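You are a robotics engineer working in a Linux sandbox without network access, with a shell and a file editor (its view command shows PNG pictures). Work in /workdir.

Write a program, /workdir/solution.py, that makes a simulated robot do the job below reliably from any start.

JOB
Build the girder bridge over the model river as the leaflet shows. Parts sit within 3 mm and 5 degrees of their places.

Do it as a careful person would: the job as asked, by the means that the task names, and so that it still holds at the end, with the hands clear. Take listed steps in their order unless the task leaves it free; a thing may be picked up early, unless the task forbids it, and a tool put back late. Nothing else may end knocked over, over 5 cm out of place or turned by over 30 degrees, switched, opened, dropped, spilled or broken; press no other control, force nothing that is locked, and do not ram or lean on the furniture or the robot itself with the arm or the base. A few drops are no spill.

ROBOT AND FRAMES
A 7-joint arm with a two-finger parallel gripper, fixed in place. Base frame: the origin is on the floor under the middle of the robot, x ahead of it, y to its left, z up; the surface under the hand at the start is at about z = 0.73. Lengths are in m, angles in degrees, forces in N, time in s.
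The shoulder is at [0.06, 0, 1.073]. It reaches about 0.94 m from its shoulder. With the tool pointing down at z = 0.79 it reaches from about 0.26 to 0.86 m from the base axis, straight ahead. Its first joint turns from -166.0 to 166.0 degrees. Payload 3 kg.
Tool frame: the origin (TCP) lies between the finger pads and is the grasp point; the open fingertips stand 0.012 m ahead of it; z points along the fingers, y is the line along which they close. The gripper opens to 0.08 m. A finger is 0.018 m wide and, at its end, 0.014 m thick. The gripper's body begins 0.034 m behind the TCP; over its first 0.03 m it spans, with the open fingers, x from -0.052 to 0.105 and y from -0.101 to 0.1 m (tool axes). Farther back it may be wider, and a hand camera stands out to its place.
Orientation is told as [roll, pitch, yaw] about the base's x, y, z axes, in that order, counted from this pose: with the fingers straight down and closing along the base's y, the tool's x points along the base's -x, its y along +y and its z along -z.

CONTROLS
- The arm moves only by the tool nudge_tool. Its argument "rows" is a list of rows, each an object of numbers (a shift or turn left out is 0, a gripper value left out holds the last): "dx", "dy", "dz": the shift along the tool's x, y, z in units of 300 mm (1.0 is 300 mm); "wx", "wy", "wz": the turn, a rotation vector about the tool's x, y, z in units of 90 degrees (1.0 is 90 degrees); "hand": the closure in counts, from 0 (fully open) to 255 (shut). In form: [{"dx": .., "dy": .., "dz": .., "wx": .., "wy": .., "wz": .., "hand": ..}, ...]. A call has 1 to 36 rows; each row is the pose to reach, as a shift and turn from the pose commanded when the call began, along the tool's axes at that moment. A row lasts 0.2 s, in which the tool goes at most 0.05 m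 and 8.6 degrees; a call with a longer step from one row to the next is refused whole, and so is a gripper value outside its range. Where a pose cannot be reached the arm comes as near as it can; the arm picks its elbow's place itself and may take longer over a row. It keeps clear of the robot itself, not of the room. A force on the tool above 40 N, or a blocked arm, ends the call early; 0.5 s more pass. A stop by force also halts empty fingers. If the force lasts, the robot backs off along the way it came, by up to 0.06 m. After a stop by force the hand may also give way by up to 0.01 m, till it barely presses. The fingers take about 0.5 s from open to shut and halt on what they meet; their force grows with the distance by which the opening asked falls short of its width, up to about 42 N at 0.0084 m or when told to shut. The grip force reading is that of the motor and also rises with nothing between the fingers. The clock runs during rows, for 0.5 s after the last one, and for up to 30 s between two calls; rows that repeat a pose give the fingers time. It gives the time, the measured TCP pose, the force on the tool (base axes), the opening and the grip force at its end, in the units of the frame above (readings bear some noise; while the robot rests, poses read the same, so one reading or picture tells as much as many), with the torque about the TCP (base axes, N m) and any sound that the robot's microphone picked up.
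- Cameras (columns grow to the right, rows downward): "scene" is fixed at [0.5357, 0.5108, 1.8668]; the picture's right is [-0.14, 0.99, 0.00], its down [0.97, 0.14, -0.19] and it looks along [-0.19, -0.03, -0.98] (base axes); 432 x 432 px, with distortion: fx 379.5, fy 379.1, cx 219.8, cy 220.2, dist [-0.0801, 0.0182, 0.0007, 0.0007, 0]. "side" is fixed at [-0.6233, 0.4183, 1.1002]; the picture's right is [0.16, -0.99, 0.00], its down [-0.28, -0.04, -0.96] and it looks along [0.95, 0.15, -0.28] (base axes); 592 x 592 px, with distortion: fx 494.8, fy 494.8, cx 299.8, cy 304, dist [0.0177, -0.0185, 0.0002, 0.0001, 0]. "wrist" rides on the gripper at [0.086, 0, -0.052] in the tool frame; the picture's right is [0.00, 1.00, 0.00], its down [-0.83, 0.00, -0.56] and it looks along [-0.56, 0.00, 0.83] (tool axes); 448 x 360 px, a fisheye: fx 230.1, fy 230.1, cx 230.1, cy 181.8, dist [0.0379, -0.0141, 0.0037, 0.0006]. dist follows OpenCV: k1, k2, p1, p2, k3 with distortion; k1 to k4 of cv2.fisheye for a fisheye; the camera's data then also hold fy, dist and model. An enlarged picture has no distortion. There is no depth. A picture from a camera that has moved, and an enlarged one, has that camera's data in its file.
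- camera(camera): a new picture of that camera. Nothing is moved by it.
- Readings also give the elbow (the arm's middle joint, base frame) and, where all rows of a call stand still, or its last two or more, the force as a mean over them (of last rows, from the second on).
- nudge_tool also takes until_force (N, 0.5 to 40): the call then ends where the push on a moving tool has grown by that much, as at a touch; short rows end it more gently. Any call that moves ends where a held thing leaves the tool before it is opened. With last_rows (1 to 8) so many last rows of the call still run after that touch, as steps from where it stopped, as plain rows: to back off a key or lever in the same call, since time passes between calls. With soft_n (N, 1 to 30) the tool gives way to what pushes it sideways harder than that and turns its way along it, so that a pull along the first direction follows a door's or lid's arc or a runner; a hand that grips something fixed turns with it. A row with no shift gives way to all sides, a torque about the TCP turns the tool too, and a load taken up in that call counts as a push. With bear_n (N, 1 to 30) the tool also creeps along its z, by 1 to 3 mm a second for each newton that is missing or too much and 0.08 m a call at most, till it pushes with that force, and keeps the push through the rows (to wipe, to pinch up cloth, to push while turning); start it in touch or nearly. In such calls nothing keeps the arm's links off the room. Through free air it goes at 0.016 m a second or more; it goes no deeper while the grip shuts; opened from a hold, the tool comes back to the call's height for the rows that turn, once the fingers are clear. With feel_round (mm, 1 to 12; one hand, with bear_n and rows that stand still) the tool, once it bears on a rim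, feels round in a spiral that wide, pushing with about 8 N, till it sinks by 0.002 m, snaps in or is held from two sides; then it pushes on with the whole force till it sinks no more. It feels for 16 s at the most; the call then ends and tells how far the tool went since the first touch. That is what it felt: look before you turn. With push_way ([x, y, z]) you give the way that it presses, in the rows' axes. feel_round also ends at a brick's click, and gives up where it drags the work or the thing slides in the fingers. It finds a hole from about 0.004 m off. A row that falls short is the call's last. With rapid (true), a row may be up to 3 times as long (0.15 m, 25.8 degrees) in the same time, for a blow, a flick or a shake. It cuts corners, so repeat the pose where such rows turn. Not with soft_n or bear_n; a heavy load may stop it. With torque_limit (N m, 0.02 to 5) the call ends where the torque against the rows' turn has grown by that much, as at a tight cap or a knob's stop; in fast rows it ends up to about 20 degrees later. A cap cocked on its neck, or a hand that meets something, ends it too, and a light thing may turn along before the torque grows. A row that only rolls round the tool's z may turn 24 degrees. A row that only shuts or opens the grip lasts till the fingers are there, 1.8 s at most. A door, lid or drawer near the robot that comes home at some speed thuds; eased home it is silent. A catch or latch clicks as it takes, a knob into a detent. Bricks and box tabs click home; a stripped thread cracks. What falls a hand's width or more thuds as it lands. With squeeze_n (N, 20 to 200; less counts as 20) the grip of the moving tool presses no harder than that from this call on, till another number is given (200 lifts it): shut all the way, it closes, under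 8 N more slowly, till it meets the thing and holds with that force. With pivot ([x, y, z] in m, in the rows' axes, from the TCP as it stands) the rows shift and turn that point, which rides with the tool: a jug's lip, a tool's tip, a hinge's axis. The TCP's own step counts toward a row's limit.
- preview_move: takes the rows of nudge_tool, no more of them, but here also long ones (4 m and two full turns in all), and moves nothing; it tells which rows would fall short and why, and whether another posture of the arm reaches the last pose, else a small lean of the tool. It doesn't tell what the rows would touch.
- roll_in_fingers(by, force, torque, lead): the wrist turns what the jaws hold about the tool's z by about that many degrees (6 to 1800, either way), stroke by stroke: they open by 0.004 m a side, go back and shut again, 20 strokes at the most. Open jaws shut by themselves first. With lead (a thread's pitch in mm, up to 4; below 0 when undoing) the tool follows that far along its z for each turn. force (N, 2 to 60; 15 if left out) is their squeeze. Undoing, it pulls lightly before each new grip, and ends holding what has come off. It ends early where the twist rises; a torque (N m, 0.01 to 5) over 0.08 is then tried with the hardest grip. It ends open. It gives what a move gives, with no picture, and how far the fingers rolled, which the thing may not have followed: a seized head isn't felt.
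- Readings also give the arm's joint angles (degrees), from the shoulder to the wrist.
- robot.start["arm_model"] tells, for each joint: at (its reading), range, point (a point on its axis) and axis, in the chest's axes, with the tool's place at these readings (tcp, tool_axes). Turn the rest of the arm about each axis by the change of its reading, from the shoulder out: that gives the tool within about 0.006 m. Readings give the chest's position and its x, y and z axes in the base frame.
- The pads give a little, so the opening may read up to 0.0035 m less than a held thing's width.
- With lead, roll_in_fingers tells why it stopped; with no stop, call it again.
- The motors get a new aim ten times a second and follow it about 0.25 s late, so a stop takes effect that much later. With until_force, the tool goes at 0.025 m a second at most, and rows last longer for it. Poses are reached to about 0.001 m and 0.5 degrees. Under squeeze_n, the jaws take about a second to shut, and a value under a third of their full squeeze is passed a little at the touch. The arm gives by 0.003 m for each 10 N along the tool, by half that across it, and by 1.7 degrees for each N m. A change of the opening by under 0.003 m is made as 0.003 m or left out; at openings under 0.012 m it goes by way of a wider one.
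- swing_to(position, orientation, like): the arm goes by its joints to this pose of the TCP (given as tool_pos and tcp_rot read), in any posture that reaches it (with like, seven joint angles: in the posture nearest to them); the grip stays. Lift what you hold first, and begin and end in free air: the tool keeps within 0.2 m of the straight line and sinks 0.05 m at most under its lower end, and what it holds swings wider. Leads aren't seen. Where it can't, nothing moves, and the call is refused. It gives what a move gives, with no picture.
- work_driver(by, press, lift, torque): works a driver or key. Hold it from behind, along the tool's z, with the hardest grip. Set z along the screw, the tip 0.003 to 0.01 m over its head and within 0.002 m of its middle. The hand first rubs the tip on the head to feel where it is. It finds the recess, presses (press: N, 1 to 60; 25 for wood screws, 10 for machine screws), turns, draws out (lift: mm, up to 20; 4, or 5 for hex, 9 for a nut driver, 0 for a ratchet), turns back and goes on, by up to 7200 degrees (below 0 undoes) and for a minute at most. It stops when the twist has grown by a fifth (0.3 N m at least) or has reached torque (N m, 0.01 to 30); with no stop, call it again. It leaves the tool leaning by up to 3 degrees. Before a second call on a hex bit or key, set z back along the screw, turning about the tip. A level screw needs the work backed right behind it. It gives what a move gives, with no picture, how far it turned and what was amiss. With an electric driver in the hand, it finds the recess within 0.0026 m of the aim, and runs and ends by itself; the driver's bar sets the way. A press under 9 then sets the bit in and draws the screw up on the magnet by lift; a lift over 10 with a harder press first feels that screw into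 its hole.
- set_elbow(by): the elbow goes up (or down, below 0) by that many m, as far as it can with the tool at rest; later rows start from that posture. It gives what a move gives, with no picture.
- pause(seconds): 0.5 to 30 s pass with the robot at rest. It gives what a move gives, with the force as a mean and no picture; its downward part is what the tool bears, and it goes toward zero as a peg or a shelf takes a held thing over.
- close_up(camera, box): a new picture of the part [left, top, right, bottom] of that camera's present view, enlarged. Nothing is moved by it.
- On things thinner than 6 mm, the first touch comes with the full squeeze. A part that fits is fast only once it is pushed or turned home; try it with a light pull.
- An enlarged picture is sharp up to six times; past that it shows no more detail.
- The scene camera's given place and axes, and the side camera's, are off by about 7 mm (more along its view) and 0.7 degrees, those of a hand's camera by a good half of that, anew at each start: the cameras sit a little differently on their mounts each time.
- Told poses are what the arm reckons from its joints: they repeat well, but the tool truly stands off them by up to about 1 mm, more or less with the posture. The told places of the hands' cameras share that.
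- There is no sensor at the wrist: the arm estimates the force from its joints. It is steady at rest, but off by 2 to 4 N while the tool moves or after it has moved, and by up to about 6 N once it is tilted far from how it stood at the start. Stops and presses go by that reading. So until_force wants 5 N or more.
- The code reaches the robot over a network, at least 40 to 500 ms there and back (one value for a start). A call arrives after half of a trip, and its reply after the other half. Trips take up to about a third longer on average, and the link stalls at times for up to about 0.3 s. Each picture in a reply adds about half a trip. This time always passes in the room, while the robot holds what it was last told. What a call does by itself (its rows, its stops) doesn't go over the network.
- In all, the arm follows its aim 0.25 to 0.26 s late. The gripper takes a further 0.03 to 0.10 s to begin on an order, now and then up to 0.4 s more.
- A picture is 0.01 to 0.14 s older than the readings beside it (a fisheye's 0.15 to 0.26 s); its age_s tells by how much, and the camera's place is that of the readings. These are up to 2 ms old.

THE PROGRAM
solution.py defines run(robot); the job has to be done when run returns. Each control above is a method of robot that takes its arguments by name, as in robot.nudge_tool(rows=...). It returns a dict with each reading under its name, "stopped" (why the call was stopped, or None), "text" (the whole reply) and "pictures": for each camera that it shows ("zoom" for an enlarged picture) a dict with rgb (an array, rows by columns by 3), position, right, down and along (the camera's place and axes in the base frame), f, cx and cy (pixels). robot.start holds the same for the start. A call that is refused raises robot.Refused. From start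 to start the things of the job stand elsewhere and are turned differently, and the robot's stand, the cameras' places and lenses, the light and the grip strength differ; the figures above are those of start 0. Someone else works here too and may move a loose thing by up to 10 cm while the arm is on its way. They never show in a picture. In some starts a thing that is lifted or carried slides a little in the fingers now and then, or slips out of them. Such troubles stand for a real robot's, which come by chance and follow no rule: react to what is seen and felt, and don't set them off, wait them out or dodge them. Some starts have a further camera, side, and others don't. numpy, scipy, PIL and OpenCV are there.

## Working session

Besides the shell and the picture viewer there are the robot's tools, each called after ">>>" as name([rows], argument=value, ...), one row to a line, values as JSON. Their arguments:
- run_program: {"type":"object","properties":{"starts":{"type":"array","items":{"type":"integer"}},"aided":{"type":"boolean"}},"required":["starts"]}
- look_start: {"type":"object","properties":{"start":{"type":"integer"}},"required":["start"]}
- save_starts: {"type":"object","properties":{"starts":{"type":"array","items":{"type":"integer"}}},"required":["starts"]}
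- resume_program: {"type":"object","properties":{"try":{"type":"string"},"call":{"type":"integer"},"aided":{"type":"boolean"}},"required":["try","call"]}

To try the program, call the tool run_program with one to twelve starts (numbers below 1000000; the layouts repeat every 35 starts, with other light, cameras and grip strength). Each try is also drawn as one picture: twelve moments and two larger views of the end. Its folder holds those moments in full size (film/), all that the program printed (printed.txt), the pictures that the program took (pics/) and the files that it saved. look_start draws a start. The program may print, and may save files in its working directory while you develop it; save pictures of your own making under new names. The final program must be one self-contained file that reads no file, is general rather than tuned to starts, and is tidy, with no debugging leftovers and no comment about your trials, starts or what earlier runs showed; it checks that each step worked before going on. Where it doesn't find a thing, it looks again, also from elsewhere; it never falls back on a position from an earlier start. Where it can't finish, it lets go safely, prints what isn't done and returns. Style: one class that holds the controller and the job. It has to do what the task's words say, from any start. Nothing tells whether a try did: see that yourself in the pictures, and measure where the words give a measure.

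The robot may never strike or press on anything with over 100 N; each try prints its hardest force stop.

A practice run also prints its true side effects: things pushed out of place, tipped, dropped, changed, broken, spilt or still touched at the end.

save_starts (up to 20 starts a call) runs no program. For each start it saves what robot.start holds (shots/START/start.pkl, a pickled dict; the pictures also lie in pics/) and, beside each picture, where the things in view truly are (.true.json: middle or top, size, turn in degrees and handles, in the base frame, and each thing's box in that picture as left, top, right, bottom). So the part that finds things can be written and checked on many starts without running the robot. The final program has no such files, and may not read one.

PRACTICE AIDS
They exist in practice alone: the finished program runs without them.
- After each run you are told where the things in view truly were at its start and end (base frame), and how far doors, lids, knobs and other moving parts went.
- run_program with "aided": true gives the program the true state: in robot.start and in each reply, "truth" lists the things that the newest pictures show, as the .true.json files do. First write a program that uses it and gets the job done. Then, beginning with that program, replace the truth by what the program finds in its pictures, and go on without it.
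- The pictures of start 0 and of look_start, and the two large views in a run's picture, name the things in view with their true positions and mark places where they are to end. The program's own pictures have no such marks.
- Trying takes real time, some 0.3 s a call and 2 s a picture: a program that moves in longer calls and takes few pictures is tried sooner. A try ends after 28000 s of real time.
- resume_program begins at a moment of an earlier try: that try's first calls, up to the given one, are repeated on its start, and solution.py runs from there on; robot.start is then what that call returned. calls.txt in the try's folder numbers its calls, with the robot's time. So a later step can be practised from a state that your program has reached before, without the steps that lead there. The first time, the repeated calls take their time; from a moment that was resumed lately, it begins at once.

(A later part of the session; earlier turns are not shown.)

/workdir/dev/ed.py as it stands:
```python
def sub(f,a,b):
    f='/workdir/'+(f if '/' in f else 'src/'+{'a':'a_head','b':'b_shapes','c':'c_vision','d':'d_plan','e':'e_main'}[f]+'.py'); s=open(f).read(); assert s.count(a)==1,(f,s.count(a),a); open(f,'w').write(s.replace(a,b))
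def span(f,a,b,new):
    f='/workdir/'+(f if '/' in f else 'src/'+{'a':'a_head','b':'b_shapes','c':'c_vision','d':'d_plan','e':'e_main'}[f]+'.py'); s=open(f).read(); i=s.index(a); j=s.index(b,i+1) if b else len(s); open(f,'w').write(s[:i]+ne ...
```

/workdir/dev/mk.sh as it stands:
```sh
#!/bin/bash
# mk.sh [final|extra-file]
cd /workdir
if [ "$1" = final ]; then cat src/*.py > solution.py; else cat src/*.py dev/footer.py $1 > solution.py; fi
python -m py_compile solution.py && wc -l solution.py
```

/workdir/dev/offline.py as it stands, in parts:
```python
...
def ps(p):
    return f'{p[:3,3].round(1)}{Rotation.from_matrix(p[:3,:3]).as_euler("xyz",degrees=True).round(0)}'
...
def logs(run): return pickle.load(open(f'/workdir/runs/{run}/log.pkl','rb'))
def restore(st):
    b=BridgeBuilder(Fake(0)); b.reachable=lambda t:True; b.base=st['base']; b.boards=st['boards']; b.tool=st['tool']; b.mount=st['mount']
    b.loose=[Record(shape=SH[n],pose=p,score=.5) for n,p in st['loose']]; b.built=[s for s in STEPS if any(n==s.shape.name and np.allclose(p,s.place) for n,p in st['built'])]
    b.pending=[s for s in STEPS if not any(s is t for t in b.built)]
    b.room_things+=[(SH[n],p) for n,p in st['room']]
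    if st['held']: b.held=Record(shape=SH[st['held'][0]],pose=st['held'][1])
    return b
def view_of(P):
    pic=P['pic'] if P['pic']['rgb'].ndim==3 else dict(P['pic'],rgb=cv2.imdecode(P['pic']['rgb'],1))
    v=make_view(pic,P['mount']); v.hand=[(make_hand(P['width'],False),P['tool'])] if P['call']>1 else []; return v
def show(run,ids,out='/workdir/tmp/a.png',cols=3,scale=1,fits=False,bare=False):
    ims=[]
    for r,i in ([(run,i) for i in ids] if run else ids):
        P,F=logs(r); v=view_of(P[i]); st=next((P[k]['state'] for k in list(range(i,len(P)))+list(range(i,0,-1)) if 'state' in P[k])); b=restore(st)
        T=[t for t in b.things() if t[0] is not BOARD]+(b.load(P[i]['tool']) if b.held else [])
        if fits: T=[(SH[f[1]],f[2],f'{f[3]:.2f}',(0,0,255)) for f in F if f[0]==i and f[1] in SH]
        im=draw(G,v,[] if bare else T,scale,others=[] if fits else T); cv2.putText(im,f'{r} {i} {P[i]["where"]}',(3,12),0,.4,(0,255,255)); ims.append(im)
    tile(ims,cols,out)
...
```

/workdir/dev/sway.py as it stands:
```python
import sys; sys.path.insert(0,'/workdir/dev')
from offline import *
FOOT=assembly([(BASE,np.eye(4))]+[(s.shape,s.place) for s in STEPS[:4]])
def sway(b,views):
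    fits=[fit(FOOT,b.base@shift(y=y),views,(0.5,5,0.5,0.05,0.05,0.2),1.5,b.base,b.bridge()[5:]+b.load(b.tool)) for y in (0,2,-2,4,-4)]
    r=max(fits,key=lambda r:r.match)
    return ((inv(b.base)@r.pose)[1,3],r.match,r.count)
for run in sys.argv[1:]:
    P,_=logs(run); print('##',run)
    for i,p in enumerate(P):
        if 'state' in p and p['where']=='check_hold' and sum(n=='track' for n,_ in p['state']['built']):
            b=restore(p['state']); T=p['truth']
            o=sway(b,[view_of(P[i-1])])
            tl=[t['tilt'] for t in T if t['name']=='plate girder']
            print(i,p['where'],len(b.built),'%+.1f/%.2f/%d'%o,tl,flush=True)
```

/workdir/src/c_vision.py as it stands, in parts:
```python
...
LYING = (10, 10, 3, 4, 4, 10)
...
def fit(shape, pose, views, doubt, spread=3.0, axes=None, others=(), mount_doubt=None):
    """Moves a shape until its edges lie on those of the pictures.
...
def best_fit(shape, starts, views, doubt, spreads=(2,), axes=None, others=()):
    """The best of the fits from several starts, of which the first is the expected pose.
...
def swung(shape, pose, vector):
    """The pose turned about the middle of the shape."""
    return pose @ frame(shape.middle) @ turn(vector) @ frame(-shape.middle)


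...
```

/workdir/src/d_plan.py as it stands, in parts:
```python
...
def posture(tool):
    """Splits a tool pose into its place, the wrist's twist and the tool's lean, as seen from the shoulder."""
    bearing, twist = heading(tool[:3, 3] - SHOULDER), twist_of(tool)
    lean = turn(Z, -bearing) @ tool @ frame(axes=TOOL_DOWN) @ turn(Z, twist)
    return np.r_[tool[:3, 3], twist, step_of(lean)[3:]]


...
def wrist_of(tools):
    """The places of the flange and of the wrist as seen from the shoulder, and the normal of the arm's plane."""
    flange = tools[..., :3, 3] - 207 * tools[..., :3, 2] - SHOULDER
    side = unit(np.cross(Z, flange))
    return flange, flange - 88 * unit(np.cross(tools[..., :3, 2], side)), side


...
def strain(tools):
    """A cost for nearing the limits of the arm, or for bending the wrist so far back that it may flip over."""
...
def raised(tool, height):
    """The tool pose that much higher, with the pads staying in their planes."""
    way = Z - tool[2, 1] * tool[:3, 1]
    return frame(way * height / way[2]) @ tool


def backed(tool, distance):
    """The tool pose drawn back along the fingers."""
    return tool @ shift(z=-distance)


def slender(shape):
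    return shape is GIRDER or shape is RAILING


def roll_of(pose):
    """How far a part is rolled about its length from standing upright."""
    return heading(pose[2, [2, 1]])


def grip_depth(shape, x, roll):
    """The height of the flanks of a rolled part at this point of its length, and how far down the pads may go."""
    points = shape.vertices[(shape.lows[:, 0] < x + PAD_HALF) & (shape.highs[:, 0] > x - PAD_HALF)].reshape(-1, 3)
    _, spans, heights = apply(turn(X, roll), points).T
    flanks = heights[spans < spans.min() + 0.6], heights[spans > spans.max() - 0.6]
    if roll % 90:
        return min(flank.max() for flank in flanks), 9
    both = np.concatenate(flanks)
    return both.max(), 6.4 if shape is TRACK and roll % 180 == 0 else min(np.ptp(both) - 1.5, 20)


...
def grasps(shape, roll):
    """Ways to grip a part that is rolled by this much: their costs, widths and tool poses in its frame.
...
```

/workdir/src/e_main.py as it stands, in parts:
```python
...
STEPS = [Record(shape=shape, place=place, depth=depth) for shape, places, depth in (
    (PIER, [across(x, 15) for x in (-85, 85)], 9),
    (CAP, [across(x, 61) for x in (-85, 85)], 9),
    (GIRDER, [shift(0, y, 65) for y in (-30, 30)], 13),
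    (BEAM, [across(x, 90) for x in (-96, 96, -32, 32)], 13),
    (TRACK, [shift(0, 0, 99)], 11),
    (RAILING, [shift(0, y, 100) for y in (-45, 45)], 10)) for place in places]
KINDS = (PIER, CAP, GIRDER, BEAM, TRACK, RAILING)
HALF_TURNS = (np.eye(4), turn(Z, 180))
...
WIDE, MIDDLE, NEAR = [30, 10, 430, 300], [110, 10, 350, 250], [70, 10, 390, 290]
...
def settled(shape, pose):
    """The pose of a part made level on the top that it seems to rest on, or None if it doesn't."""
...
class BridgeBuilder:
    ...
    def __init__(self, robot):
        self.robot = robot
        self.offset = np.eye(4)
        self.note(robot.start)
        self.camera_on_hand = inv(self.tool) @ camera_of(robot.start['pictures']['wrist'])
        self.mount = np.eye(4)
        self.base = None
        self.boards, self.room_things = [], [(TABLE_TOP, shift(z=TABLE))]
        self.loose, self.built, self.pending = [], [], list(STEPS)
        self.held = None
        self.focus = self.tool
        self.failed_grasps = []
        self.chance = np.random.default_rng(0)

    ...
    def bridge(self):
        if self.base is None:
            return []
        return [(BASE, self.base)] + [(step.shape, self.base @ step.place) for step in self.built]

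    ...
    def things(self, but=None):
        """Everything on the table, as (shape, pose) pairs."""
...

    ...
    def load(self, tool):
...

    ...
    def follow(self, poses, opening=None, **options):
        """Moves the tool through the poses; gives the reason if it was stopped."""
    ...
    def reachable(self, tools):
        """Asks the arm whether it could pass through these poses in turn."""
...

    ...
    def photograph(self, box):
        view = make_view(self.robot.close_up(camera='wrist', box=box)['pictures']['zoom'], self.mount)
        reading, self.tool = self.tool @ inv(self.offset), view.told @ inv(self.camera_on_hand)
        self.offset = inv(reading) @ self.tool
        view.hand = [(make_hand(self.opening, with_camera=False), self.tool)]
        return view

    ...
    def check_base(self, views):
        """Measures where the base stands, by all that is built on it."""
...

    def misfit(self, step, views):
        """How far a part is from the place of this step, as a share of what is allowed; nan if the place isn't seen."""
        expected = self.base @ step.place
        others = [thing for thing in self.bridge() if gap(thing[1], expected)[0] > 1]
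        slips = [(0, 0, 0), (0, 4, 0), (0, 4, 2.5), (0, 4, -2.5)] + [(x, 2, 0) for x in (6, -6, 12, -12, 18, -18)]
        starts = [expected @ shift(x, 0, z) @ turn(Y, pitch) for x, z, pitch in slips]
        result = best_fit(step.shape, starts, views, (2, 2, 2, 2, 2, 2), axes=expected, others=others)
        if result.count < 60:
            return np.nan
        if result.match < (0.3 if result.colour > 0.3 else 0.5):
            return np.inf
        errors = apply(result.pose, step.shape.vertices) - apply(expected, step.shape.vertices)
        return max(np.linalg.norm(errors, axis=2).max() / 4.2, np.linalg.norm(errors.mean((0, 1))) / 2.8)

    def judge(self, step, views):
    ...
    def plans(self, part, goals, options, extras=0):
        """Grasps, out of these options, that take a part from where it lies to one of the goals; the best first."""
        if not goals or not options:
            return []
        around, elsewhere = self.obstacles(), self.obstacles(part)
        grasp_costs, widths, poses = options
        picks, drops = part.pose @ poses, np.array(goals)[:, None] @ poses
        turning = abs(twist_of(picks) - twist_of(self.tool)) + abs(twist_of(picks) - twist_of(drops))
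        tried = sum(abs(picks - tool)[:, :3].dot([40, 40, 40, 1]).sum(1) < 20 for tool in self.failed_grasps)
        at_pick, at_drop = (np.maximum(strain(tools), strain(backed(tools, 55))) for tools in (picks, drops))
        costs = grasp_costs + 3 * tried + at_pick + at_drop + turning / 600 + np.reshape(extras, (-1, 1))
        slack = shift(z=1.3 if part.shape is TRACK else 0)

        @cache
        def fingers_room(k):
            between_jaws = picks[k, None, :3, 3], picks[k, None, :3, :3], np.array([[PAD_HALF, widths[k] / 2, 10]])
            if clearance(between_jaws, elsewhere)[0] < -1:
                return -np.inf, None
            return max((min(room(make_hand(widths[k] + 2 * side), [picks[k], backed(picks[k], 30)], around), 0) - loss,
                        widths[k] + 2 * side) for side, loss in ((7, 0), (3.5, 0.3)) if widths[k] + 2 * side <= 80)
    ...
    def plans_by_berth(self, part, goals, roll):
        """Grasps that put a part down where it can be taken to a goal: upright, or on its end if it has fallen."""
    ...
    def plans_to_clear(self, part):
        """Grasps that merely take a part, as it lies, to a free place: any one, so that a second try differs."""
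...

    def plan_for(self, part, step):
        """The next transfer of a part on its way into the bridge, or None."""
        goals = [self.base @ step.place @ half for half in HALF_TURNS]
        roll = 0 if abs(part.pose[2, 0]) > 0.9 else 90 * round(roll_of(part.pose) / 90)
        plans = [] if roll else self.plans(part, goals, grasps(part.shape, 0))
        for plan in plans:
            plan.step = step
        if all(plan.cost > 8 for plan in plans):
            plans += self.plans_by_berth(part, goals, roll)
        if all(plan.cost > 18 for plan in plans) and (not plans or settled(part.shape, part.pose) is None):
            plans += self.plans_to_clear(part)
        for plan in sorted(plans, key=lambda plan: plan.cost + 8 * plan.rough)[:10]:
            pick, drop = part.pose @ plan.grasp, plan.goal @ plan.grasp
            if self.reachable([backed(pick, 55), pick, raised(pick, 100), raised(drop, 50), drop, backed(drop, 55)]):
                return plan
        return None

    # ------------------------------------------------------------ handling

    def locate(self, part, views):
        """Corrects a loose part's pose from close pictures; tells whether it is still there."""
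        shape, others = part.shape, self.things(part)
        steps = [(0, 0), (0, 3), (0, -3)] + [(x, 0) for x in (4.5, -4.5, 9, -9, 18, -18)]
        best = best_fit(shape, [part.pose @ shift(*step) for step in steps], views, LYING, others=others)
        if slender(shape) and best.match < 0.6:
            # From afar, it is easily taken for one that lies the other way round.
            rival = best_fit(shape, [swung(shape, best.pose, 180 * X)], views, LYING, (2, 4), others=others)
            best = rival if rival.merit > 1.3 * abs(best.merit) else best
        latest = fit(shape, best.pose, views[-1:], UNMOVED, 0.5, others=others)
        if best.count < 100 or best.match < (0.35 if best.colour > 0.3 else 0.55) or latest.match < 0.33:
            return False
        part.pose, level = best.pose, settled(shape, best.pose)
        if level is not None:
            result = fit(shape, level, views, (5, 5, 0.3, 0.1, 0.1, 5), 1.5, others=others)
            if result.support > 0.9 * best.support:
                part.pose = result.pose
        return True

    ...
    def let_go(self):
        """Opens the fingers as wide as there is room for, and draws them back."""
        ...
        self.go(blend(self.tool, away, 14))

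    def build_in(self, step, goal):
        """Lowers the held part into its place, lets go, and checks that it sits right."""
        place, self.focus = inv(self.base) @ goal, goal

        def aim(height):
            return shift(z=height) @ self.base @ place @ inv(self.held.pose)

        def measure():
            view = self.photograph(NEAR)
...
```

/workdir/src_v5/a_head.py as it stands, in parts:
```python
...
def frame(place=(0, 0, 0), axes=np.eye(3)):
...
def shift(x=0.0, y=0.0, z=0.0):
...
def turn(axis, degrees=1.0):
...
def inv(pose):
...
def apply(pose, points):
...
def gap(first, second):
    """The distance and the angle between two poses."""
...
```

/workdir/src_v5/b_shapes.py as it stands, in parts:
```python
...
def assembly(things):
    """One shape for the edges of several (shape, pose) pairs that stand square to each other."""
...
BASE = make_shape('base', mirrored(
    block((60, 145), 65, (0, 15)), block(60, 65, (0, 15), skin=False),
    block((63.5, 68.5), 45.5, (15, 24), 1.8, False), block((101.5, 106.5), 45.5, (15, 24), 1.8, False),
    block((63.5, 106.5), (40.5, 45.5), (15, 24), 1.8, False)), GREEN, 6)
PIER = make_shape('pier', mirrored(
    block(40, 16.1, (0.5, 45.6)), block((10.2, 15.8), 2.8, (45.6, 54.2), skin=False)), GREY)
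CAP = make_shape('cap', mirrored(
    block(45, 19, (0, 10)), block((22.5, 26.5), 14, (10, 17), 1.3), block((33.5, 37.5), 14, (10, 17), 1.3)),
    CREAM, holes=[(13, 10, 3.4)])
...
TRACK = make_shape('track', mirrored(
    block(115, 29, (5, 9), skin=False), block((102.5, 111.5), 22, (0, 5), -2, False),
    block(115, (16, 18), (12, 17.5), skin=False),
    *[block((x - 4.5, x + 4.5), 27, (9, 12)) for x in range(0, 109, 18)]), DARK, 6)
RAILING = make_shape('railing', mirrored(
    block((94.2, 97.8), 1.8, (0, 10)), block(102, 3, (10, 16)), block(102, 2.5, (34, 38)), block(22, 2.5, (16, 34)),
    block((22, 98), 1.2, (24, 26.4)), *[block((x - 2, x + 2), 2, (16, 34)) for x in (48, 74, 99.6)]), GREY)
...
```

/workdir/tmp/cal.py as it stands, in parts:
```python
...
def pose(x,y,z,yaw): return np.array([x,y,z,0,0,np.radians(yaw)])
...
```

View /workdir/tmp/a.png

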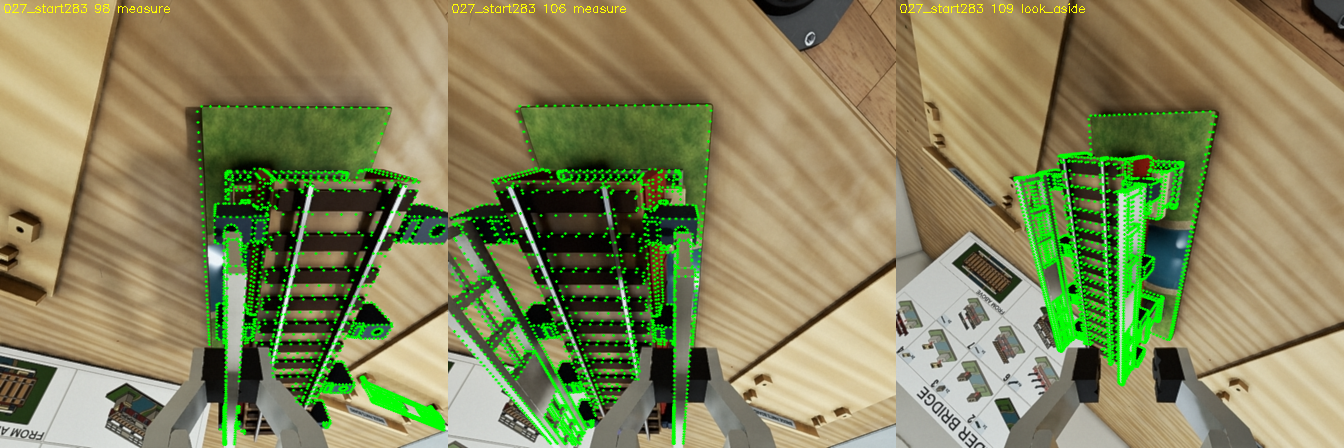

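```bash
cd /workdir && sed -i "s/p\['where'\]=='check_hold'/p['where']=='magnify'/" dev/sway.py; for r in 280 283 307 304 311 314 289; do python dev/sway.py 027_start$r > tmp/sw$r.txt 2>&1 & done; wait; cat tmp/sw*.txt
```

```text
## 027_start280
91 magnify 11 +1.3/0.68/200 [0, 0]
93 magnify 11 -0.2/0.65/167 [0, 0]
99 magnify 12 -0.1/0.60/149 [0, 0]
101 magnify 12 -0.1/0.65/180 [0, 0]
## 027_start283
97 magnify 11 +2.4/0.65/187 [10, 10]
99 magnify 11 +2.7/0.65/208 [10, 10]
105 magnify 12 +3.4/0.61/254 [9, 9]
107 magnify 12 +2.5/0.55/212 [9, 9]
## 027_start289
90 magnify 11 -0.8/0.64/137 [0, 0]
92 magnify 11 -0.7/0.61/171 [0, 0]
98 magnify 12 -0.1/0.66/147 [0, 0]
100 magnify 12 -0.1/0.66/165 [0, 0]
102 magnify 12 -0.0/0.59/176 [0, 0]
## 027_start304
98 magnify 11 +0.3/0.69/227 [0, 0]
100 magnify 11 +0.2/0.65/223 [0, 0]
106 magnify 12 -0.3/0.71/219 [0, 0]
108 magnify 12 -0.2/0.69/227 [0, 0]
## 027_start307
124 magnify 11 -3.3/0.68/178 [9, 9]
126 magnify 11 -3.6/0.68/173 [9, 9]
132 magnify 12 +0.6/0.65/177 [0, 0]
134 magnify 12 +0.4/0.68/199 [0, 0]
## 027_start311
90 magnify 11 +1.5/0.69/180 [0, 1]
92 magnify 11 +1.1/0.62/200 [0, 1]
98 magnify 12 +0.8/0.67/172 [1, 0]
100 magnify 12 +0.7/0.67/177 [1, 0]
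## 027_start314
119 magnify 11 +1.5/0.51/203 [0, 0]
121 magnify 11 +0.6/0.63/195 [0, 0]
127 magnify 12 +0.8/0.60/171 [0, 0]
129 magnify 12 +0.8/0.63/214 [0, 0]
```

```bash
cd /workdir && cp -r src src_v6 && python - <<'EOF'
import sys; sys.path.insert(0,'/workdir/dev')
from ed import *
sub('d',"6.4 if shape is TRACK","5.4 if shape is TRACK")
sub('e',"slack = shift(z=1.3 if part.shape is TRACK else 0)","slack = shift(z=0.4 if part.shape is TRACK else 0)")
sub('e','''KINDS = (PIER,''','''FOOTING = assembly([(BASE, np.eye(4))] + [(step.shape, step.place) for step in STEPS if step.shape in (PIER, CAP)])
KINDS = (PIER,''')
sub('e','''    def misfit(self, step, views):''','''    def sway(self, views):
        """How far the footing stands aside from the deck, which leaning girders carry sideways."""
        others = self.bridge()[5:] + self.load(self.tool)
        result = max((fit(FOOTING, self.base @ shift(y=y), views, (0.5, 5, 0.5, 0.05, 0.05, 0.2), 1.5, self.base, others)
                      for y in (0, 2, -2, 4, -4)), key=lambda one: one.match)
        return (inv(self.base) @ result.pose)[1, 3] if result.count > 100 and result.match > 0.4 else 0

    def misfit(self, step, views):''')
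sub('e','''        return max(np.linalg.norm(errors, axis=2).max() / 4.2, np.linalg.norm(errors.mean((0, 1))) / 2.8)
''','''        return max(np.linalg.norm(errors, axis=2).max() / 4.2, np.linalg.norm(errors.mean((0, 1))) / 2.8,
                   abs(self.sway(views)) / 2.2 if step is STEPS[-1] else 0)
''')
sub('e','''    def build_in(self, step, goal):''','''    def straighten(self):
        """With a seated railing in the fingers, pushes the deck back over the piers if the girders lean."""
        for _ in range(3):
            views = [self.photograph(NEAR)]
            sway = self.sway(views) if self.check_base(views) else 0
            if abs(sway) < 1.5:
                break
            aside = frame(sway * self.base[:3, 1])
            self.follow([aside @ self.tool] * 2)
            self.base = aside @ self.base

    def build_in(self, step, goal):''')
sub('e','''        tool = self.tool
        self.let_go()
        self.built.append''','''        if step.shape is TRACK:
            # The fingertips have come down on the girders, and would drag them over as they open.
            self.follow([shift(z=1.6) @ self.tool] * 2)
        elif step.shape is RAILING:
            self.straighten()
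        tool = self.tool
        self.let_go()
        self.built.append''')
EOF
grep -n "step.shape in" src/e_main.py; sed -n 60,104p runs/027_start301/log.txt | cut -c9-260
```

```text
15:FOOTING = assembly([(BASE, np.eye(4))] + [(step.shape, step.place) for step in STEPS if step.shape in (PIER, CAP)])
  #44 nudge 2 ['until'] t=90.2 [365.9 610 789.5] [-1.0, -0.5, 45.1] e [0.6 0.2 -4.9 -0.1 0 0] F [-2 -1 0] w 31.9 q [45 2 94 -4 40 21] stopped in row 2: the force on the tool changed by as much as was aske
  #45 pic 15 creep [0.1 0.3 -0.2 0 0 0]
  hold [-0.2 0 0 0.6 -1.2 -0.2] m=0.67/0.28 n=328
  base [0.1 0 -0.2 0 0 -0.1] m=0.64
  #46 nudge 3 [] t=92.0 [366.3 610.4 800.3] [-1.0, -0.5, 45.1] e [-0.6 0 0.2 0 0 0] F [0 1 0] w 31.9 q [44 2 95 -4 41 21] 
  #47 nudge 1 ['until'] t=92.8 [366.8 609.2 797.3] [-0.1, 0.7, 44.2] e [-0.4 -0.8 -0.2 -0.2 -0.1 0.3] F [1 1 0] w 31.9 q [45 3 94 -3 42 21] 
  #48 pic 16 creep [0.2 0.4 0.2 0 0 -0.1]
  hold [0.3 0 -0.2 0.1 0.1 0.1] m=0.75/0.34 n=328
  base [-0.1 -0.3 -0.3 -0.1 0.1 -0.3] m=0.67
  #49 nudge 2 [] t=94.6 [366.7 610.7 794.4] [-0.2, 0.6, 44.3] e [-0.5 0 0.1 0 -0.2 0.3] F [0 0 0] w 31.9 q [45 3 93 -3 42 21] 
  #50 nudge 2 ['until'] t=95.8 [366.9 610 790.7] [-0.2, 0.6, 44.3] e [-0.1 0.1 -6.2 0.2 -0.3 0.2] F [0 1 0] w 31.9 q [46 3 94 -3 42 21] stopped in row 2: the force on the tool changed by as much as was aske
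  #51 pic 17 creep [-0.3 -0.6 0.2 -0.1 0.1 0.1]
  hold [-0.2 0 0.2 0 -0.6 0] m=0.73/0.32 n=328
  base [0 0.5 0.4 0 -0.1 0.3] m=0.64
  #52 nudge 3 ['bear_', 'feel_', 'push_'] t=99.0 [366.5 609.3 785] [0.0, 0.8, 44.7] e [0.7 -0.2 5.7 -0.2 0.2 -0.4] F [-1 2 0] w 31.9 q [46 3 94 -3 41 20] stopped in row 3: it sank and bears again, or is held from two sides; 
  #53 nudge 2 [] t=100.2 [366.5 609.3 785] [0.0, 0.8, 44.7] e [0 0 0 0 0 0] F [-1 1 0] w 51.9 q [46 3 94 -3 41 20] 
  #54 nudge 5 [] t=101.8 [367 609.8 839.9] [0.0, 0.8, 44.7] e [0.1 0 0.1 0 0 0] F [0 2 2] w 51.9 q [40 4 95 -3 46 20] 
  #55 pic 18 creep [0.4 -0.2 -0.3 0 -0.1 0]
  #57 nudge 8 [] t=104.2 [339.5 638.8 859.8] [-27.9, 0.7, 44.6] e [0 -0.1 0.1 -0.1 -0.1 0.1] F [0 0 2] w 51.9 q [50 -7 75 -20 71 36] 
  #58 pic 19 creep [-0.4 0.1 0.1 0 0.1 0.1]
  base [0.5 0 -0.3 0 0.2 0.1] m=0.66
  misfit pier 0.32 [-0.2 0 0.8 0 -0.3 0.1] [367.3 609.5 746.8][0.2 -0.3 45] m=0.66/0.31 n=332
== complete pier 1
  #59 preview would fall short: row 7, 8, 9 (row 7: the arm would meet the robot's body; short by 0.023 m and 6.0 degrees; another posture of the arm reaches the last pose)
  #60 preview would fall short: row 7, 8, 9 (row 7: the arm would meet the robot's body; short by 0.023 m and 6.0 degrees; another posture of the arm reaches the last pose)
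  #61 preview would fall short: row 7, 8, 9 (row 7: the arm would meet the robot's body; short by 0.032 m and 8.0 degrees; another posture of the arm reaches the last pose)
!! approach there is no way to grip the pier []
== recover 1
  #62 nudge 2 [] t=109.8 [339.5 638.8 859.9] [-27.9, 0.7, 44.6] e [0 -0.1 0 -0.1 -0.1 0.1] F [0 0 2] w 59.0 q [50 -7 75 -20 71 36] 
  #63 nudge 5 [] t=111.4 [312.3 665.8 930] [-27.9, 0.8, 44.6] e [0.2 0.8 0.6 -0.1 0 0.1] F [-2 -1 0] w 59.0 q [49 -6 66 -19 82 35] 
== rescan 1
  #65 nudge 24 [] t=117.1 [621.9 104.4 995.4] [0.3, -1.0, -21.6] e [-0.4 0.4 0.2 -0.3 0 0.1] F [-2 3 0] w 80.1 q [10 -32 120 6 51 28] 
  #66 nudge 1 [] t=117.9 [621.3 103.9 994.5] [-0.2, -0.9, -21.5] e [-1 0.5 0.5 0 0.2 0] F [-2 2 0] w 80.1 q [10 -32 120 6 51 28] 
  #67 set_e 0 ['by'] t=118.8 [621.2 104 994.4] [-0.2, -0.9, -21.6] e [0 0 0 0 0 0] F [-2 2 0] w 80.1 q [10 -32 120 6 51 28] 
  #68 pic 20 creep [-0.1 -0.2 -0.3 -0.1 -0.1 -0.1]
  #70 nudge 22 [] t=124.0 [639.3 147.5 990.8] [-0.2, 21.2, 108.5] e [0 0 -0.4 0.3 0.2 -0.2] F [-2 1 1] w 80.1 q [14 -18 114 -21 54 -77] 
  #71 pic 21 creep [0.2 0.7 0.6 0.1 0.1 0]
  ?? UNKNOWN pier [0.641, 0.097, 0.746] 150.0 90
== complete pier 1
  #72 preview would fall short: row 6, 7, 8 (row 6: the arm would meet the robot's body; short by 0.022 m and 6.0 degrees; another posture of the arm reaches the last pose)
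  #73 preview would fall short: row 6, 7, 8 (row 6: the arm would meet the robot's body; short by 0.012 m and 3.0 degrees; another posture of the arm reaches the last pose)
  #74 preview would fall short: row 6, 7, 8 (row 6: the arm would meet the robot's body; short by 0.031 m and 9.0 degrees; another posture of the arm reaches the last pose)
!! approach there is no way to grip the pier []
== recover 1
  #75 nudge 2 [] t=141.4 [639.3 147.5 990.8] [-0.2, 21.2, 108.5] e [0 0 -0.4 0.3 0.2 -0.2] F [-2 1 1] w 80.1 q [14 -18 114 -21 54 -77] 
```

```bash
cd /workdir && dev/mk.sh && grep -n "loose\|fixed" runs/027_start301/log.txt | head -24 | cut -c1-120; cat > tmp/p.py <<'EOF'
import sys; sys.path.insert(0,'/workdir/dev')
from offline import *
P,_=logs('027_start301'); st=P[21]['state']; b=restore(st)
part=[p for p in b.loose if p.shape is PIER][0]; step=b.pending[0]
print(ps(part.pose), apply(part.pose,PIER.middle))
goals=[b.base@step.place@h for h in HALF_TURNS]
roll=90*round(roll_of(part.pose)/90)
pl=b.plans_by_berth(part,goals,roll)
for p in pl:
    pick,drop=part.pose@p.grasp,p.goal@p.grasp
    print(round(p.cost,2),ps(p.grasp),'pick',posture(pick).round(0),'drop',posture(drop).round(0),strain(pick),strain(drop), np.linalg.norm(wrist_of(drop)[1]))
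show('027_start301',[20,21])
EOF
python tmp/p.py
```

```text
1642 solution.py
22:[  153]   loose girder [663.3 381.2 738.5][0.6 -0.3 -42.4] 0.96
23:[  153]   loose cross beam [36.5 649.5 739.7][0.4 0.6 -151.1] 0.72
24:[  153]   loose girder [226.2 816.6 738.4][0.4 -0.2 -44.2] 0.95
25:[  153]   loose pier [-25.6 756.1 737.1][5.7 6.1 177] 0.67
26:[  153]   loose cross beam [455.6 279.4 736.8][0.3 1 -132.2] 0.75
27:[  153]   loose cross beam [494.2 244.5 736.8][-0.3 0.6 -132.1] 0.76
28:[  153]   loose track [591.8 301.1 738.2][-0.5 0 137.9] 0.69
29:[  153]   loose cross beam [179.6 611 739.4][-1.1 -0.3 79.2] 0.66
30:[  153]   loose cap [517 166 737.8][-5.1 -0.5 -11.7] 0.55
31:[  153]   loose pier [658.5 88.4 747.3][94.2 0.1 -119.4] 0.57
32:[  153]   loose railing [635.4 349.7 738.3][-0.1 -0.3 -42.3] 0.85
33:[  153]   loose cap [105.9 770.4 737.5][1.3 1 -29.7] 0.38
34:[  153]   loose railing [197.1 786.5 738.4][-0.2 -0.2 -44.3] 0.72
35:[  153]   fixed leaflet [562.2 615.8 735.6][59.9 0.4 -41.9]
36:[  153]   fixed wall [789 89.6 729.6][0 0.1 -135.1]
37:[  153]   fixed board [144.8 733.1 729.6][0 0 -44.1]
38:[  153]   fixed board [585 294.3 729.7][0.1 0 -42.1]Traceback (most recent call last):
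  File "/workdir/tmp/p.py", line 2, in <module>
    from offline import *
  File "/workdir/dev/offline.py", line 3, in <module>
    G=load(); globals().update({k:v for k,v in G.items() if not k.startswith('__')})
  File "/workdir/dev/vis.py", line 4, in load
    exec(compile(''.join(open(f).read() for f in sorted(glob.glob('/workdir/src/*.py')) if not parts or f.split('/')[-1][0] in parts),'bridge','exec'),g)
    ~~~~^^^^^^^^^^^^^^^^^^^^^^^^^^^^^^^^^^^^^^^^^^^^^^^^^^^^^^^^^^^^^^^^^^^^^^^^^^^^^^^^^^^^^^^^^^^^^^^^^^^^^^^^^^^^^^^^^^^^^^^^^^^^^^^^^^^^^^^^^^^^^^^^^
  File "bridge", line 785, in <module>
ValueError: operands could not be broadcast together with shapes (3,3) (5,3) 
```

View /workdir/tmp/a.png

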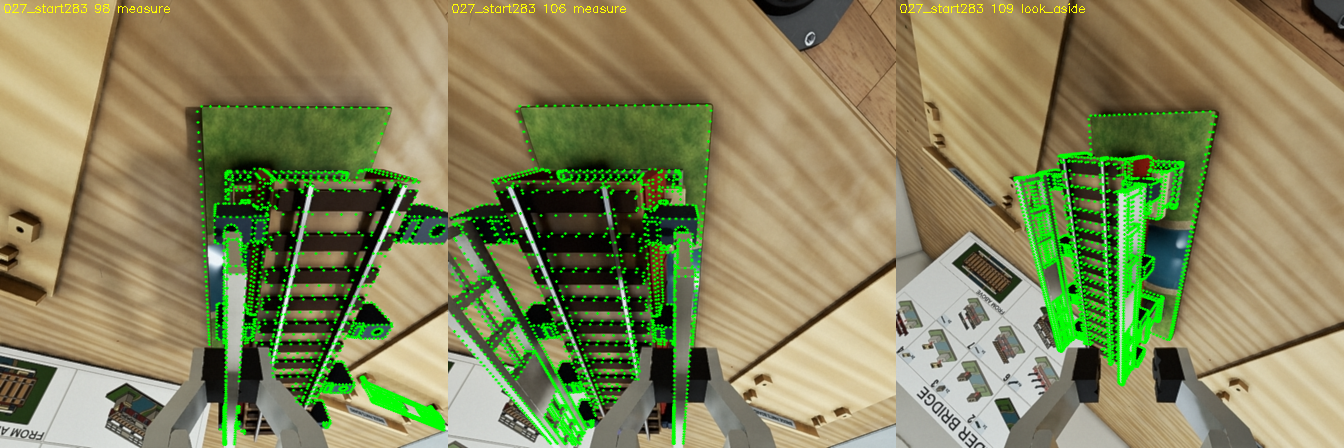

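```bash
cd /workdir && python - <<'EOF'
import sys; sys.path.insert(0,'/workdir/dev')
from ed import *
sub('e',"for step in STEPS if step.shape in (PIER, CAP)])","for step in STEPS[:4]])")
EOF
python tmp/p.py
```

```text
[657.2  87.9 747.7][  91.    0. -119.] [633.4  101.28 747.31]
12.54 [-28.   11.1  23. ][90.  0. 40.] pick [651. 124. 758. -49. -30.  26.   0.] drop [275. 432. 798.  94. -50.   3.   0.] 0.0 1.1426360931006478 448.8975254842384
13.89 [-28.   10.9  23. ][90. -0. 45.] pick [651. 124. 758. -49. -34.  29.   0.] drop [275. 432. 798.  94. -45.   3.  -0.] 0.0 1.1420268238206768 440.6085433025167
14.93 [-28.   13.6  23. ][90.  0. 35.] pick [651. 124. 761. -49. -27.  23.  -0.] drop [272. 433. 798.  94. -55.   4.  -0.] 0.0 1.1545648365498369 459.0670525482698
```

View /workdir/tmp/a.png

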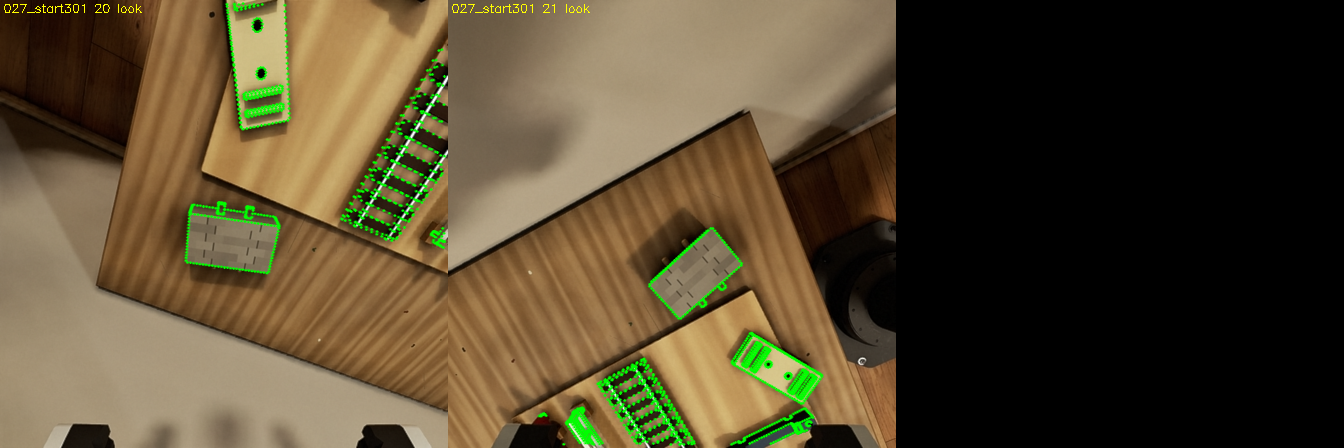

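```bash
cd /workdir && cat > dev/flip.py <<'EOF'
import sys,glob; sys.path.insert(0,'/workdir/dev')
from offline import *
for d in sorted(glob.glob('/workdir/runs/0[12]*/log.pkl')):
    run=d.split('/')[-2]
    if int(run.split('start')[1])%35 not in (0,21,27,34) or int(run[:3])<int(sys.argv[1]): continue
    try: P,_=logs(run)
    except Exception as e: continue
    for i,p in enumerate(P):
        if 'state' in p and p['where']=='look_closely' and p['truth']:
            b=restore(p['state'])
            for part in b.loose:
                if part.shape is PIER and abs(part.pose[2,2])<0.7 and np.linalg.norm(apply(part.pose,PIER.middle)-p['tool'][:3,3])<130:
                    views=[view_of(P[i-1]),view_of(p)]; oth=b.things(part)
                    A=best_fit(PIER,[part.pose],views,LYING,others=oth)
                    f=swung(PIER,A.pose,180*X)
                    B=best_fit(PIER,[f@shift(z=8.6)],views,LYING,others=oth)
                    tr=min((np.linalg.norm(np.multiply(t['centre'],1000)-apply(r.pose,PIER.middle)),n) for t in p['truth'] if 'stone' in t['name'] for r,n in((A,'A'),(B,'B')))
                    print(run,i,'end' if abs(part.pose[2,0])>.9 else 'side',f'A {A.match:.2f} {A.merit:.3f}  B {B.match:.2f} {B.merit:.3f}',gap(B.pose,f@shift(z=8.6))[0].round(1),tr[1],round(tr[0],1),flush=True)
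EOF
python dev/flip.py 12
```

```text
023_start175 20 side A 0.74 0.270  B 0.61 0.245 0.2 A 1.7
023_start175 22 side A 0.73 0.266  B 0.60 0.237 0.3 A 2.0
023_start175 25 end A 0.62 0.282  B 0.67 0.235 0.1 A 1.0
023_start196 18 side A 0.73 0.267  B 0.59 0.227 0.3 A 1.2
023_start196 20 side A 0.72 0.287  B 0.59 0.249 0.3 A 1.5
023_start196 23 end A 0.65 0.197  B 0.72 0.192 0.5 A 1.5
023_start202 26 end A 0.62 0.199  B 0.71 0.159 0.2 A 1.9
023_start209 18 side A 0.72 0.332  B 0.60 0.283 0.1 A 0.7
023_start209 22 side A 0.47 0.105  B 0.47 0.092 0.1 A 54.5
023_start209 26 side A 0.70 0.283  B 0.59 0.241 0.0 A 0.4
023_start209 30 side A 0.68 0.350  B 0.72 0.332 0.1 A 1.2
023_start209 34 side A 0.70 0.366  B 0.74 0.343 0.1 A 1.1
023_start209 38 side A 0.70 0.362  B 0.72 0.333 0.1 A 1.5
023_start209 42 side A 0.70 0.308  B 0.58 0.268 0.1 A 1.2
023_start209 46 side A 0.69 0.301  B 0.57 0.259 0.1 A 1.5
023_start209 50 side A 0.70 0.364  B 0.74 0.344 0.1 A 0.7
023_start209 54 side A 0.69 0.360  B 0.73 0.340 0.1 A 1.3
023_start209 58 side A 0.70 0.362  B 0.73 0.338 0.1 A 1.6
023_start209 62 side A 0.68 0.294  B 0.57 0.260 0.1 A 1.1
023_start209 66 side A 0.71 0.313  B 0.59 0.274 0.2 A 1.5
023_start209 70 side A 0.69 0.359  B 0.73 0.335 0.1 A 1.6
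023_start209 74 side A 0.69 0.359  B 0.73 0.334 0.1 A 0.8
023_start209 78 side A 0.69 0.359  B 0.73 0.337 0.1 A 1.4
023_start209 82 side A 0.68 0.353  B 0.72 0.330 0.1 A 1.1
023_start209 86 side A 0.68 0.346  B 0.71 0.320 0.1 A 1.3
023_start209 90 side A 0.70 0.315  B 0.59 0.275 0.1 A 1.1
023_start209 94 side A 0.70 0.367  B 0.74 0.343 0.2 A 1.6
023_start209 98 side A 0.70 0.331  B 0.73 0.298 0.1 A 1.2
023_start209 101 end A 0.64 0.269  B 0.68 0.231 0.1 A 0.6
027_start280 22 side A 0.72 0.252  B 0.58 0.224 0.2 A 2.1
027_start280 26 end A 0.66 0.315  B 0.71 0.270 0.1 A 1.3
027_start307 24 end A 0.48 0.125  B 0.68 0.164 0.0 B 0.6
027_start307 49 side A 0.69 0.317  B 0.72 0.293 0.2 A 0.3
027_start307 53 end A 0.66 0.318  B 0.73 0.278 0.1 A 0.8
027_start314 20 side A 0.58 0.260  B 0.59 0.234 0.1 A 0.5
027_start314 22 side A 0.61 0.282  B 0.65 0.273 0.1 A 0.5
027_start314 26 end A 0.59 0.287  B 0.66 0.250 0.2 A 1.4
```

```bash
cd /workdir && python - <<'EOF'
import sys; sys.path.insert(0,'/workdir/dev')
from ed import *
sub('c','''    """The pose turned about the middle of the shape."""
    return pose @ frame(shape.middle) @ turn(vector) @ frame(-shape.middle)
''','''    """The pose turned about the middle of the shape's body."""
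    middle = (shape.skin.min(0) + shape.skin.max(0)) / 2
    return pose @ frame(middle) @ turn(vector) @ frame(-middle)
''')
sub('e','''        if slender(shape) and best.match < 0.6:
''','''        if (slender(shape) and best.match < 0.6) or (shape is PIER and best.pose[2, 2] < 0.7):
''')
sub('e','''            best = rival if rival.merit > 1.3 * abs(best.merit) else best
''','''            best = rival if rival.merit > (1.3 if slender(shape) else 1) * abs(best.merit) else best
''')
sub('e','''        tried = sum(abs(picks - tool)[:, :3].dot([40, 40, 40, 1]).sum(1) < 20 for tool in self.failed_grasps)
''','''        tried = sum(abs(tools - tool)[..., :3, :].dot([40, 40, 40, 1]).sum(-1) < 20
                    for tools in (picks, drops) for tool in self.dead_ends)
''')
span('e','''    def plan_for(self, part, step):''','''    # ------------------------------------------------------------ handling''','''    def transfers(self, part, step):
        """Plans for the next transfer of a part on its way into the bridge; the best first."""
        goals = [self.place(step) @ half for half in HALF_TURNS]
        roll = 0 if abs(part.pose[2, 0]) > 0.9 else 90 * round(roll_of(part.pose) / 90)
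        plans = [] if roll else self.plans(part, goals, grasps(part.shape, 0))
        for plan in plans:
            plan.step = step
        if all(plan.cost > 8 for plan in plans):
            plans += self.plans_by_berth(part, goals, roll)
        if all(plan.cost > 18 for plan in plans) and (not plans or settled(part.shape, part.pose) is None):
            plans += self.plans_to_clear(part)
        return sorted(plans, key=lambda plan: plan.cost + 8 * plan.rough)

    def plan_for(self, part, step):
        """The best transfer of a part that the arm can make, or None."""
        for _ in range(6):
            plans = self.transfers(part, step)
            for plan in plans[:4]:
                pick, drop = part.pose @ plan.grasp, plan.goal @ plan.grasp
                way = [backed(pick, 55), pick, raised(pick, 100), raised(drop, 50), drop, backed(drop, 55)]
                if self.reachable(way):
                    return plan
                self.dead_ends.append(drop if self.reachable(way[:3]) else pick)
            if not plans:
                break
        return None

'''.replace('self.place(step)','self.base @ step.place'))
s=open('/workdir/src/e_main.py').read().replace('failed_grasps','dead_ends'); open('/workdir/src/e_main.py','w').write(s)
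EOF
grep -n "failed_grasps" dev/*.py; cat > tmp/p.py <<'EOF'
import sys; sys.path.insert(0,'/workdir/dev')
from offline import *
P,_=logs('027_start301'); st=P[21]['state']
for flip in (0,1):
  b=restore(st)
  part=[p for p in b.loose if p.shape is PIER][0]; step=b.pending[0]
  if flip: part.pose=swung(PIER,part.pose,180*X)
  for k in range(4):
    t0=time.time(); pl=b.transfers(part,step); print('round',k,len(pl),round(time.time()-t0,1))
    for p in pl[:4]:
        pick,drop=part.pose@p.grasp,p.goal@p.grasp
        print('  ',round(p.cost,2),ps(p.grasp),'pick',posture(pick).round(0),'drop',posture(drop).round(0))
        b.dead_ends.append(drop)
EOF
python tmp/p.py
```

```text
round 0 3 3.3
   12.54 [-28.   11.1  23. ][90.  0. 40.] pick [651. 124. 758. -49. -30.  26.   0.] drop [275. 432. 798.  94. -50.   3.   0.]
   13.89 [-28.   10.9  23. ][90. -0. 45.] pick [651. 124. 758. -49. -34.  29.   0.] drop [275. 432. 798.  94. -45.   3.  -0.]
   14.93 [-28.   13.6  23. ][90.  0. 35.] pick [651. 124. 761. -49. -27.  23.  -0.] drop [272. 433. 798.  94. -55.   4.  -0.]
round 1 7 3.5
   14.32 [ 0.  18.2 23. ][90. -0. 50.] pick [637.  99. 766. -51. -39.  31.  -0.] drop [268. 435. 770.  94. -40.   3.  -0.]
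   14.85 [-28.   11.1  23. ][80.  0. 40.] pick [651. 124. 758. -45. -23.  34.   0.] drop [275. 432. 798.  89. -50.  -8.   0.]
   15.19 [ 0.  15.7 23. ][90. -0. 50.] pick [637.  99. 763. -51. -39.  31.  -0.] drop [271. 434. 770.  94. -40.   3.  -0.]
   17.2 [-28.   13.4  23. ][100.  -0.  45.] pick [651. 124. 761. -53. -41.  20.  -0.] drop [ 289.  444.  798. -173.   13.   44.   -0.]
round 2 29 4.0
   15.98 [-28.   18.6  23. ][85.  0. 40.] pick [651. 124. 766. -47. -27.  30.  -0.] drop [268. 435. 798.  92. -50.  -2.   0.]
   16.1 [-28.   13.6  23. ][95.  0. 40.] pick [651. 124. 761. -50. -34.  22.   0.] drop [273. 425. 798.  66. -47. -17.   0.]
   16.17 [-28.   18.6  23. ][95.  0. 40.] pick [651. 124. 766. -50. -34.  22.   0.] drop [268. 435. 798.  97. -49.  10.   0.]
   16.19 [-28.   15.9  23. ][100.  -0.  45.] pick [651. 124. 763. -53. -41.  20.  -0.] drop [270. 425. 798.  68. -45. -10.   0.]
round 3 14 4.4
   16.24 [-28.   18.2  23. ][90. -0. 50.] pick [651. 124. 766. -48. -38.  32.  -0.] drop [268. 435. 798.  94. -40.   3.  -0.]
   16.43 [-14.   10.7  27.4][90. -0. 50.] pick [640. 114. 758. -49. -38.  32.   0.] drop [277. 435. 784.  93. -40.   2.   0.]
   16.98 [-28.   10.9  23. ][90. -0. 45.] pick [651. 124. 758. -49. -34.  29.   0.] drop [275. 425. 798.  63. -40. -20.   0.]
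   17.33 [-28.   15.9  23. ][100.  -0.  45.] pick [651. 124. 763. -53. -41.  20.  -0.] drop [270. 434. 798.  98. -44.  14.   0.]
round 0 9 3.2
   10.7 [-28.  -10.9  23. ][-90.  -0. -45.] pick [651. 124. 758. -49. -34.  29.   0.] drop [ 298.  432.  798. -149.   23.   39.    0.]
   10.86 [-28.  -13.4  23. ][-90.  -0. -45.] pick [651. 124. 761. -49. -34.  29.   0.] drop [ 300.  433.  798. -149.   23.   39.    0.]
   11.0 [-28.  -15.9  23. ][-90.  -0. -45.] pick [651. 124. 763. -49. -34.  29.   0.] drop [ 302.  434.  798. -149.   23.   39.   -0.]
   11.03 [-28.  -11.1  23. ][-90.   0. -40.] pick [651. 124. 758. -49. -30.  26.  -0.] drop [294. 421. 798. -89.  50.  -1.   0.]
round 1 4 3.6
   11.19 [-28.  -11.1  23. ][-90.   0. -40.] pick [651. 124. 758. -49. -30.  26.  -0.] drop [ 297.  425.  798. -119.   44.   24.    0.]
   12.56 [-28.  -10.9  23. ][-90.  -0. -45.] pick [651. 124. 758. -49. -34.  29.   0.] drop [ 297.  425.  798. -119.   39.   22.    0.]
   13.56 [-28.  -13.6  23. ][-90.   0. -35.] pick [651. 124. 761. -49. -27.  23.  -0.] drop [ 300.  425.  798. -119.   48.   27.    0.]
   14.35 [-28.  -10.9  23. ][-85.  -0. -45.] pick [651. 124. 758. -51. -38.  25.   0.] drop [ 296.  437.  798. -176.    7.   45.   -0.]
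round 2 24 3.9
   12.81 [  0.  -18.2  23. ][-90.  -0. -50.] pick [637.  99. 766. -51. -39.  31.   0.] drop [300. 417. 770. -90.  40.  -0.   0.]
   12.97 [  0.  -18.2  23. ][-90.  -0. -50.] pick [637.  99. 766. -51. -39.  31.   0.] drop [ 305.  425.  770. -120.   35.   20.    0.]
   13.38 [-28.  -13.4  23. ][-95.   0. -45.] pick [651. 124. 761. -46. -30.  33.   0.] drop [296. 419. 798. -91.  45.   5.   0.]
   13.45 [-28.  -18.4  23. ][-90.  -0. -45.] pick [651. 124. 766. -49. -34.  29.   0.] drop [300. 417. 798. -90.  45.  -0.   0.]
round 3 16 4.2
   13.48 [-28.  -15.9  23. ][-80.  -0. -45.] pick [651. 124. 763. -53. -41.  20.  -0.] drop [ 302.  434.  798. -145.   32.   33.    0.]
   13.65 [-28.  -13.4  23. ][-80.  -0. -45.] pick [651. 124. 761. -53. -41.  20.  -0.] drop [ 300.  433.  798. -145.   32.   32.    0.]
   14.03 [-28.  -11.1  23. ][-90.   0. -40.] pick [651. 124. 758. -49. -30.  26.  -0.] drop [294. 421. 798. -89.  50.  -1.   0.]
   14.44 [-28.  -11.1  23. ][-80.   0. -40.] pick [651. 124. 758. -52. -37.  17.   0.] drop [294. 421. 798. -84.  49. -12.   0.]
```

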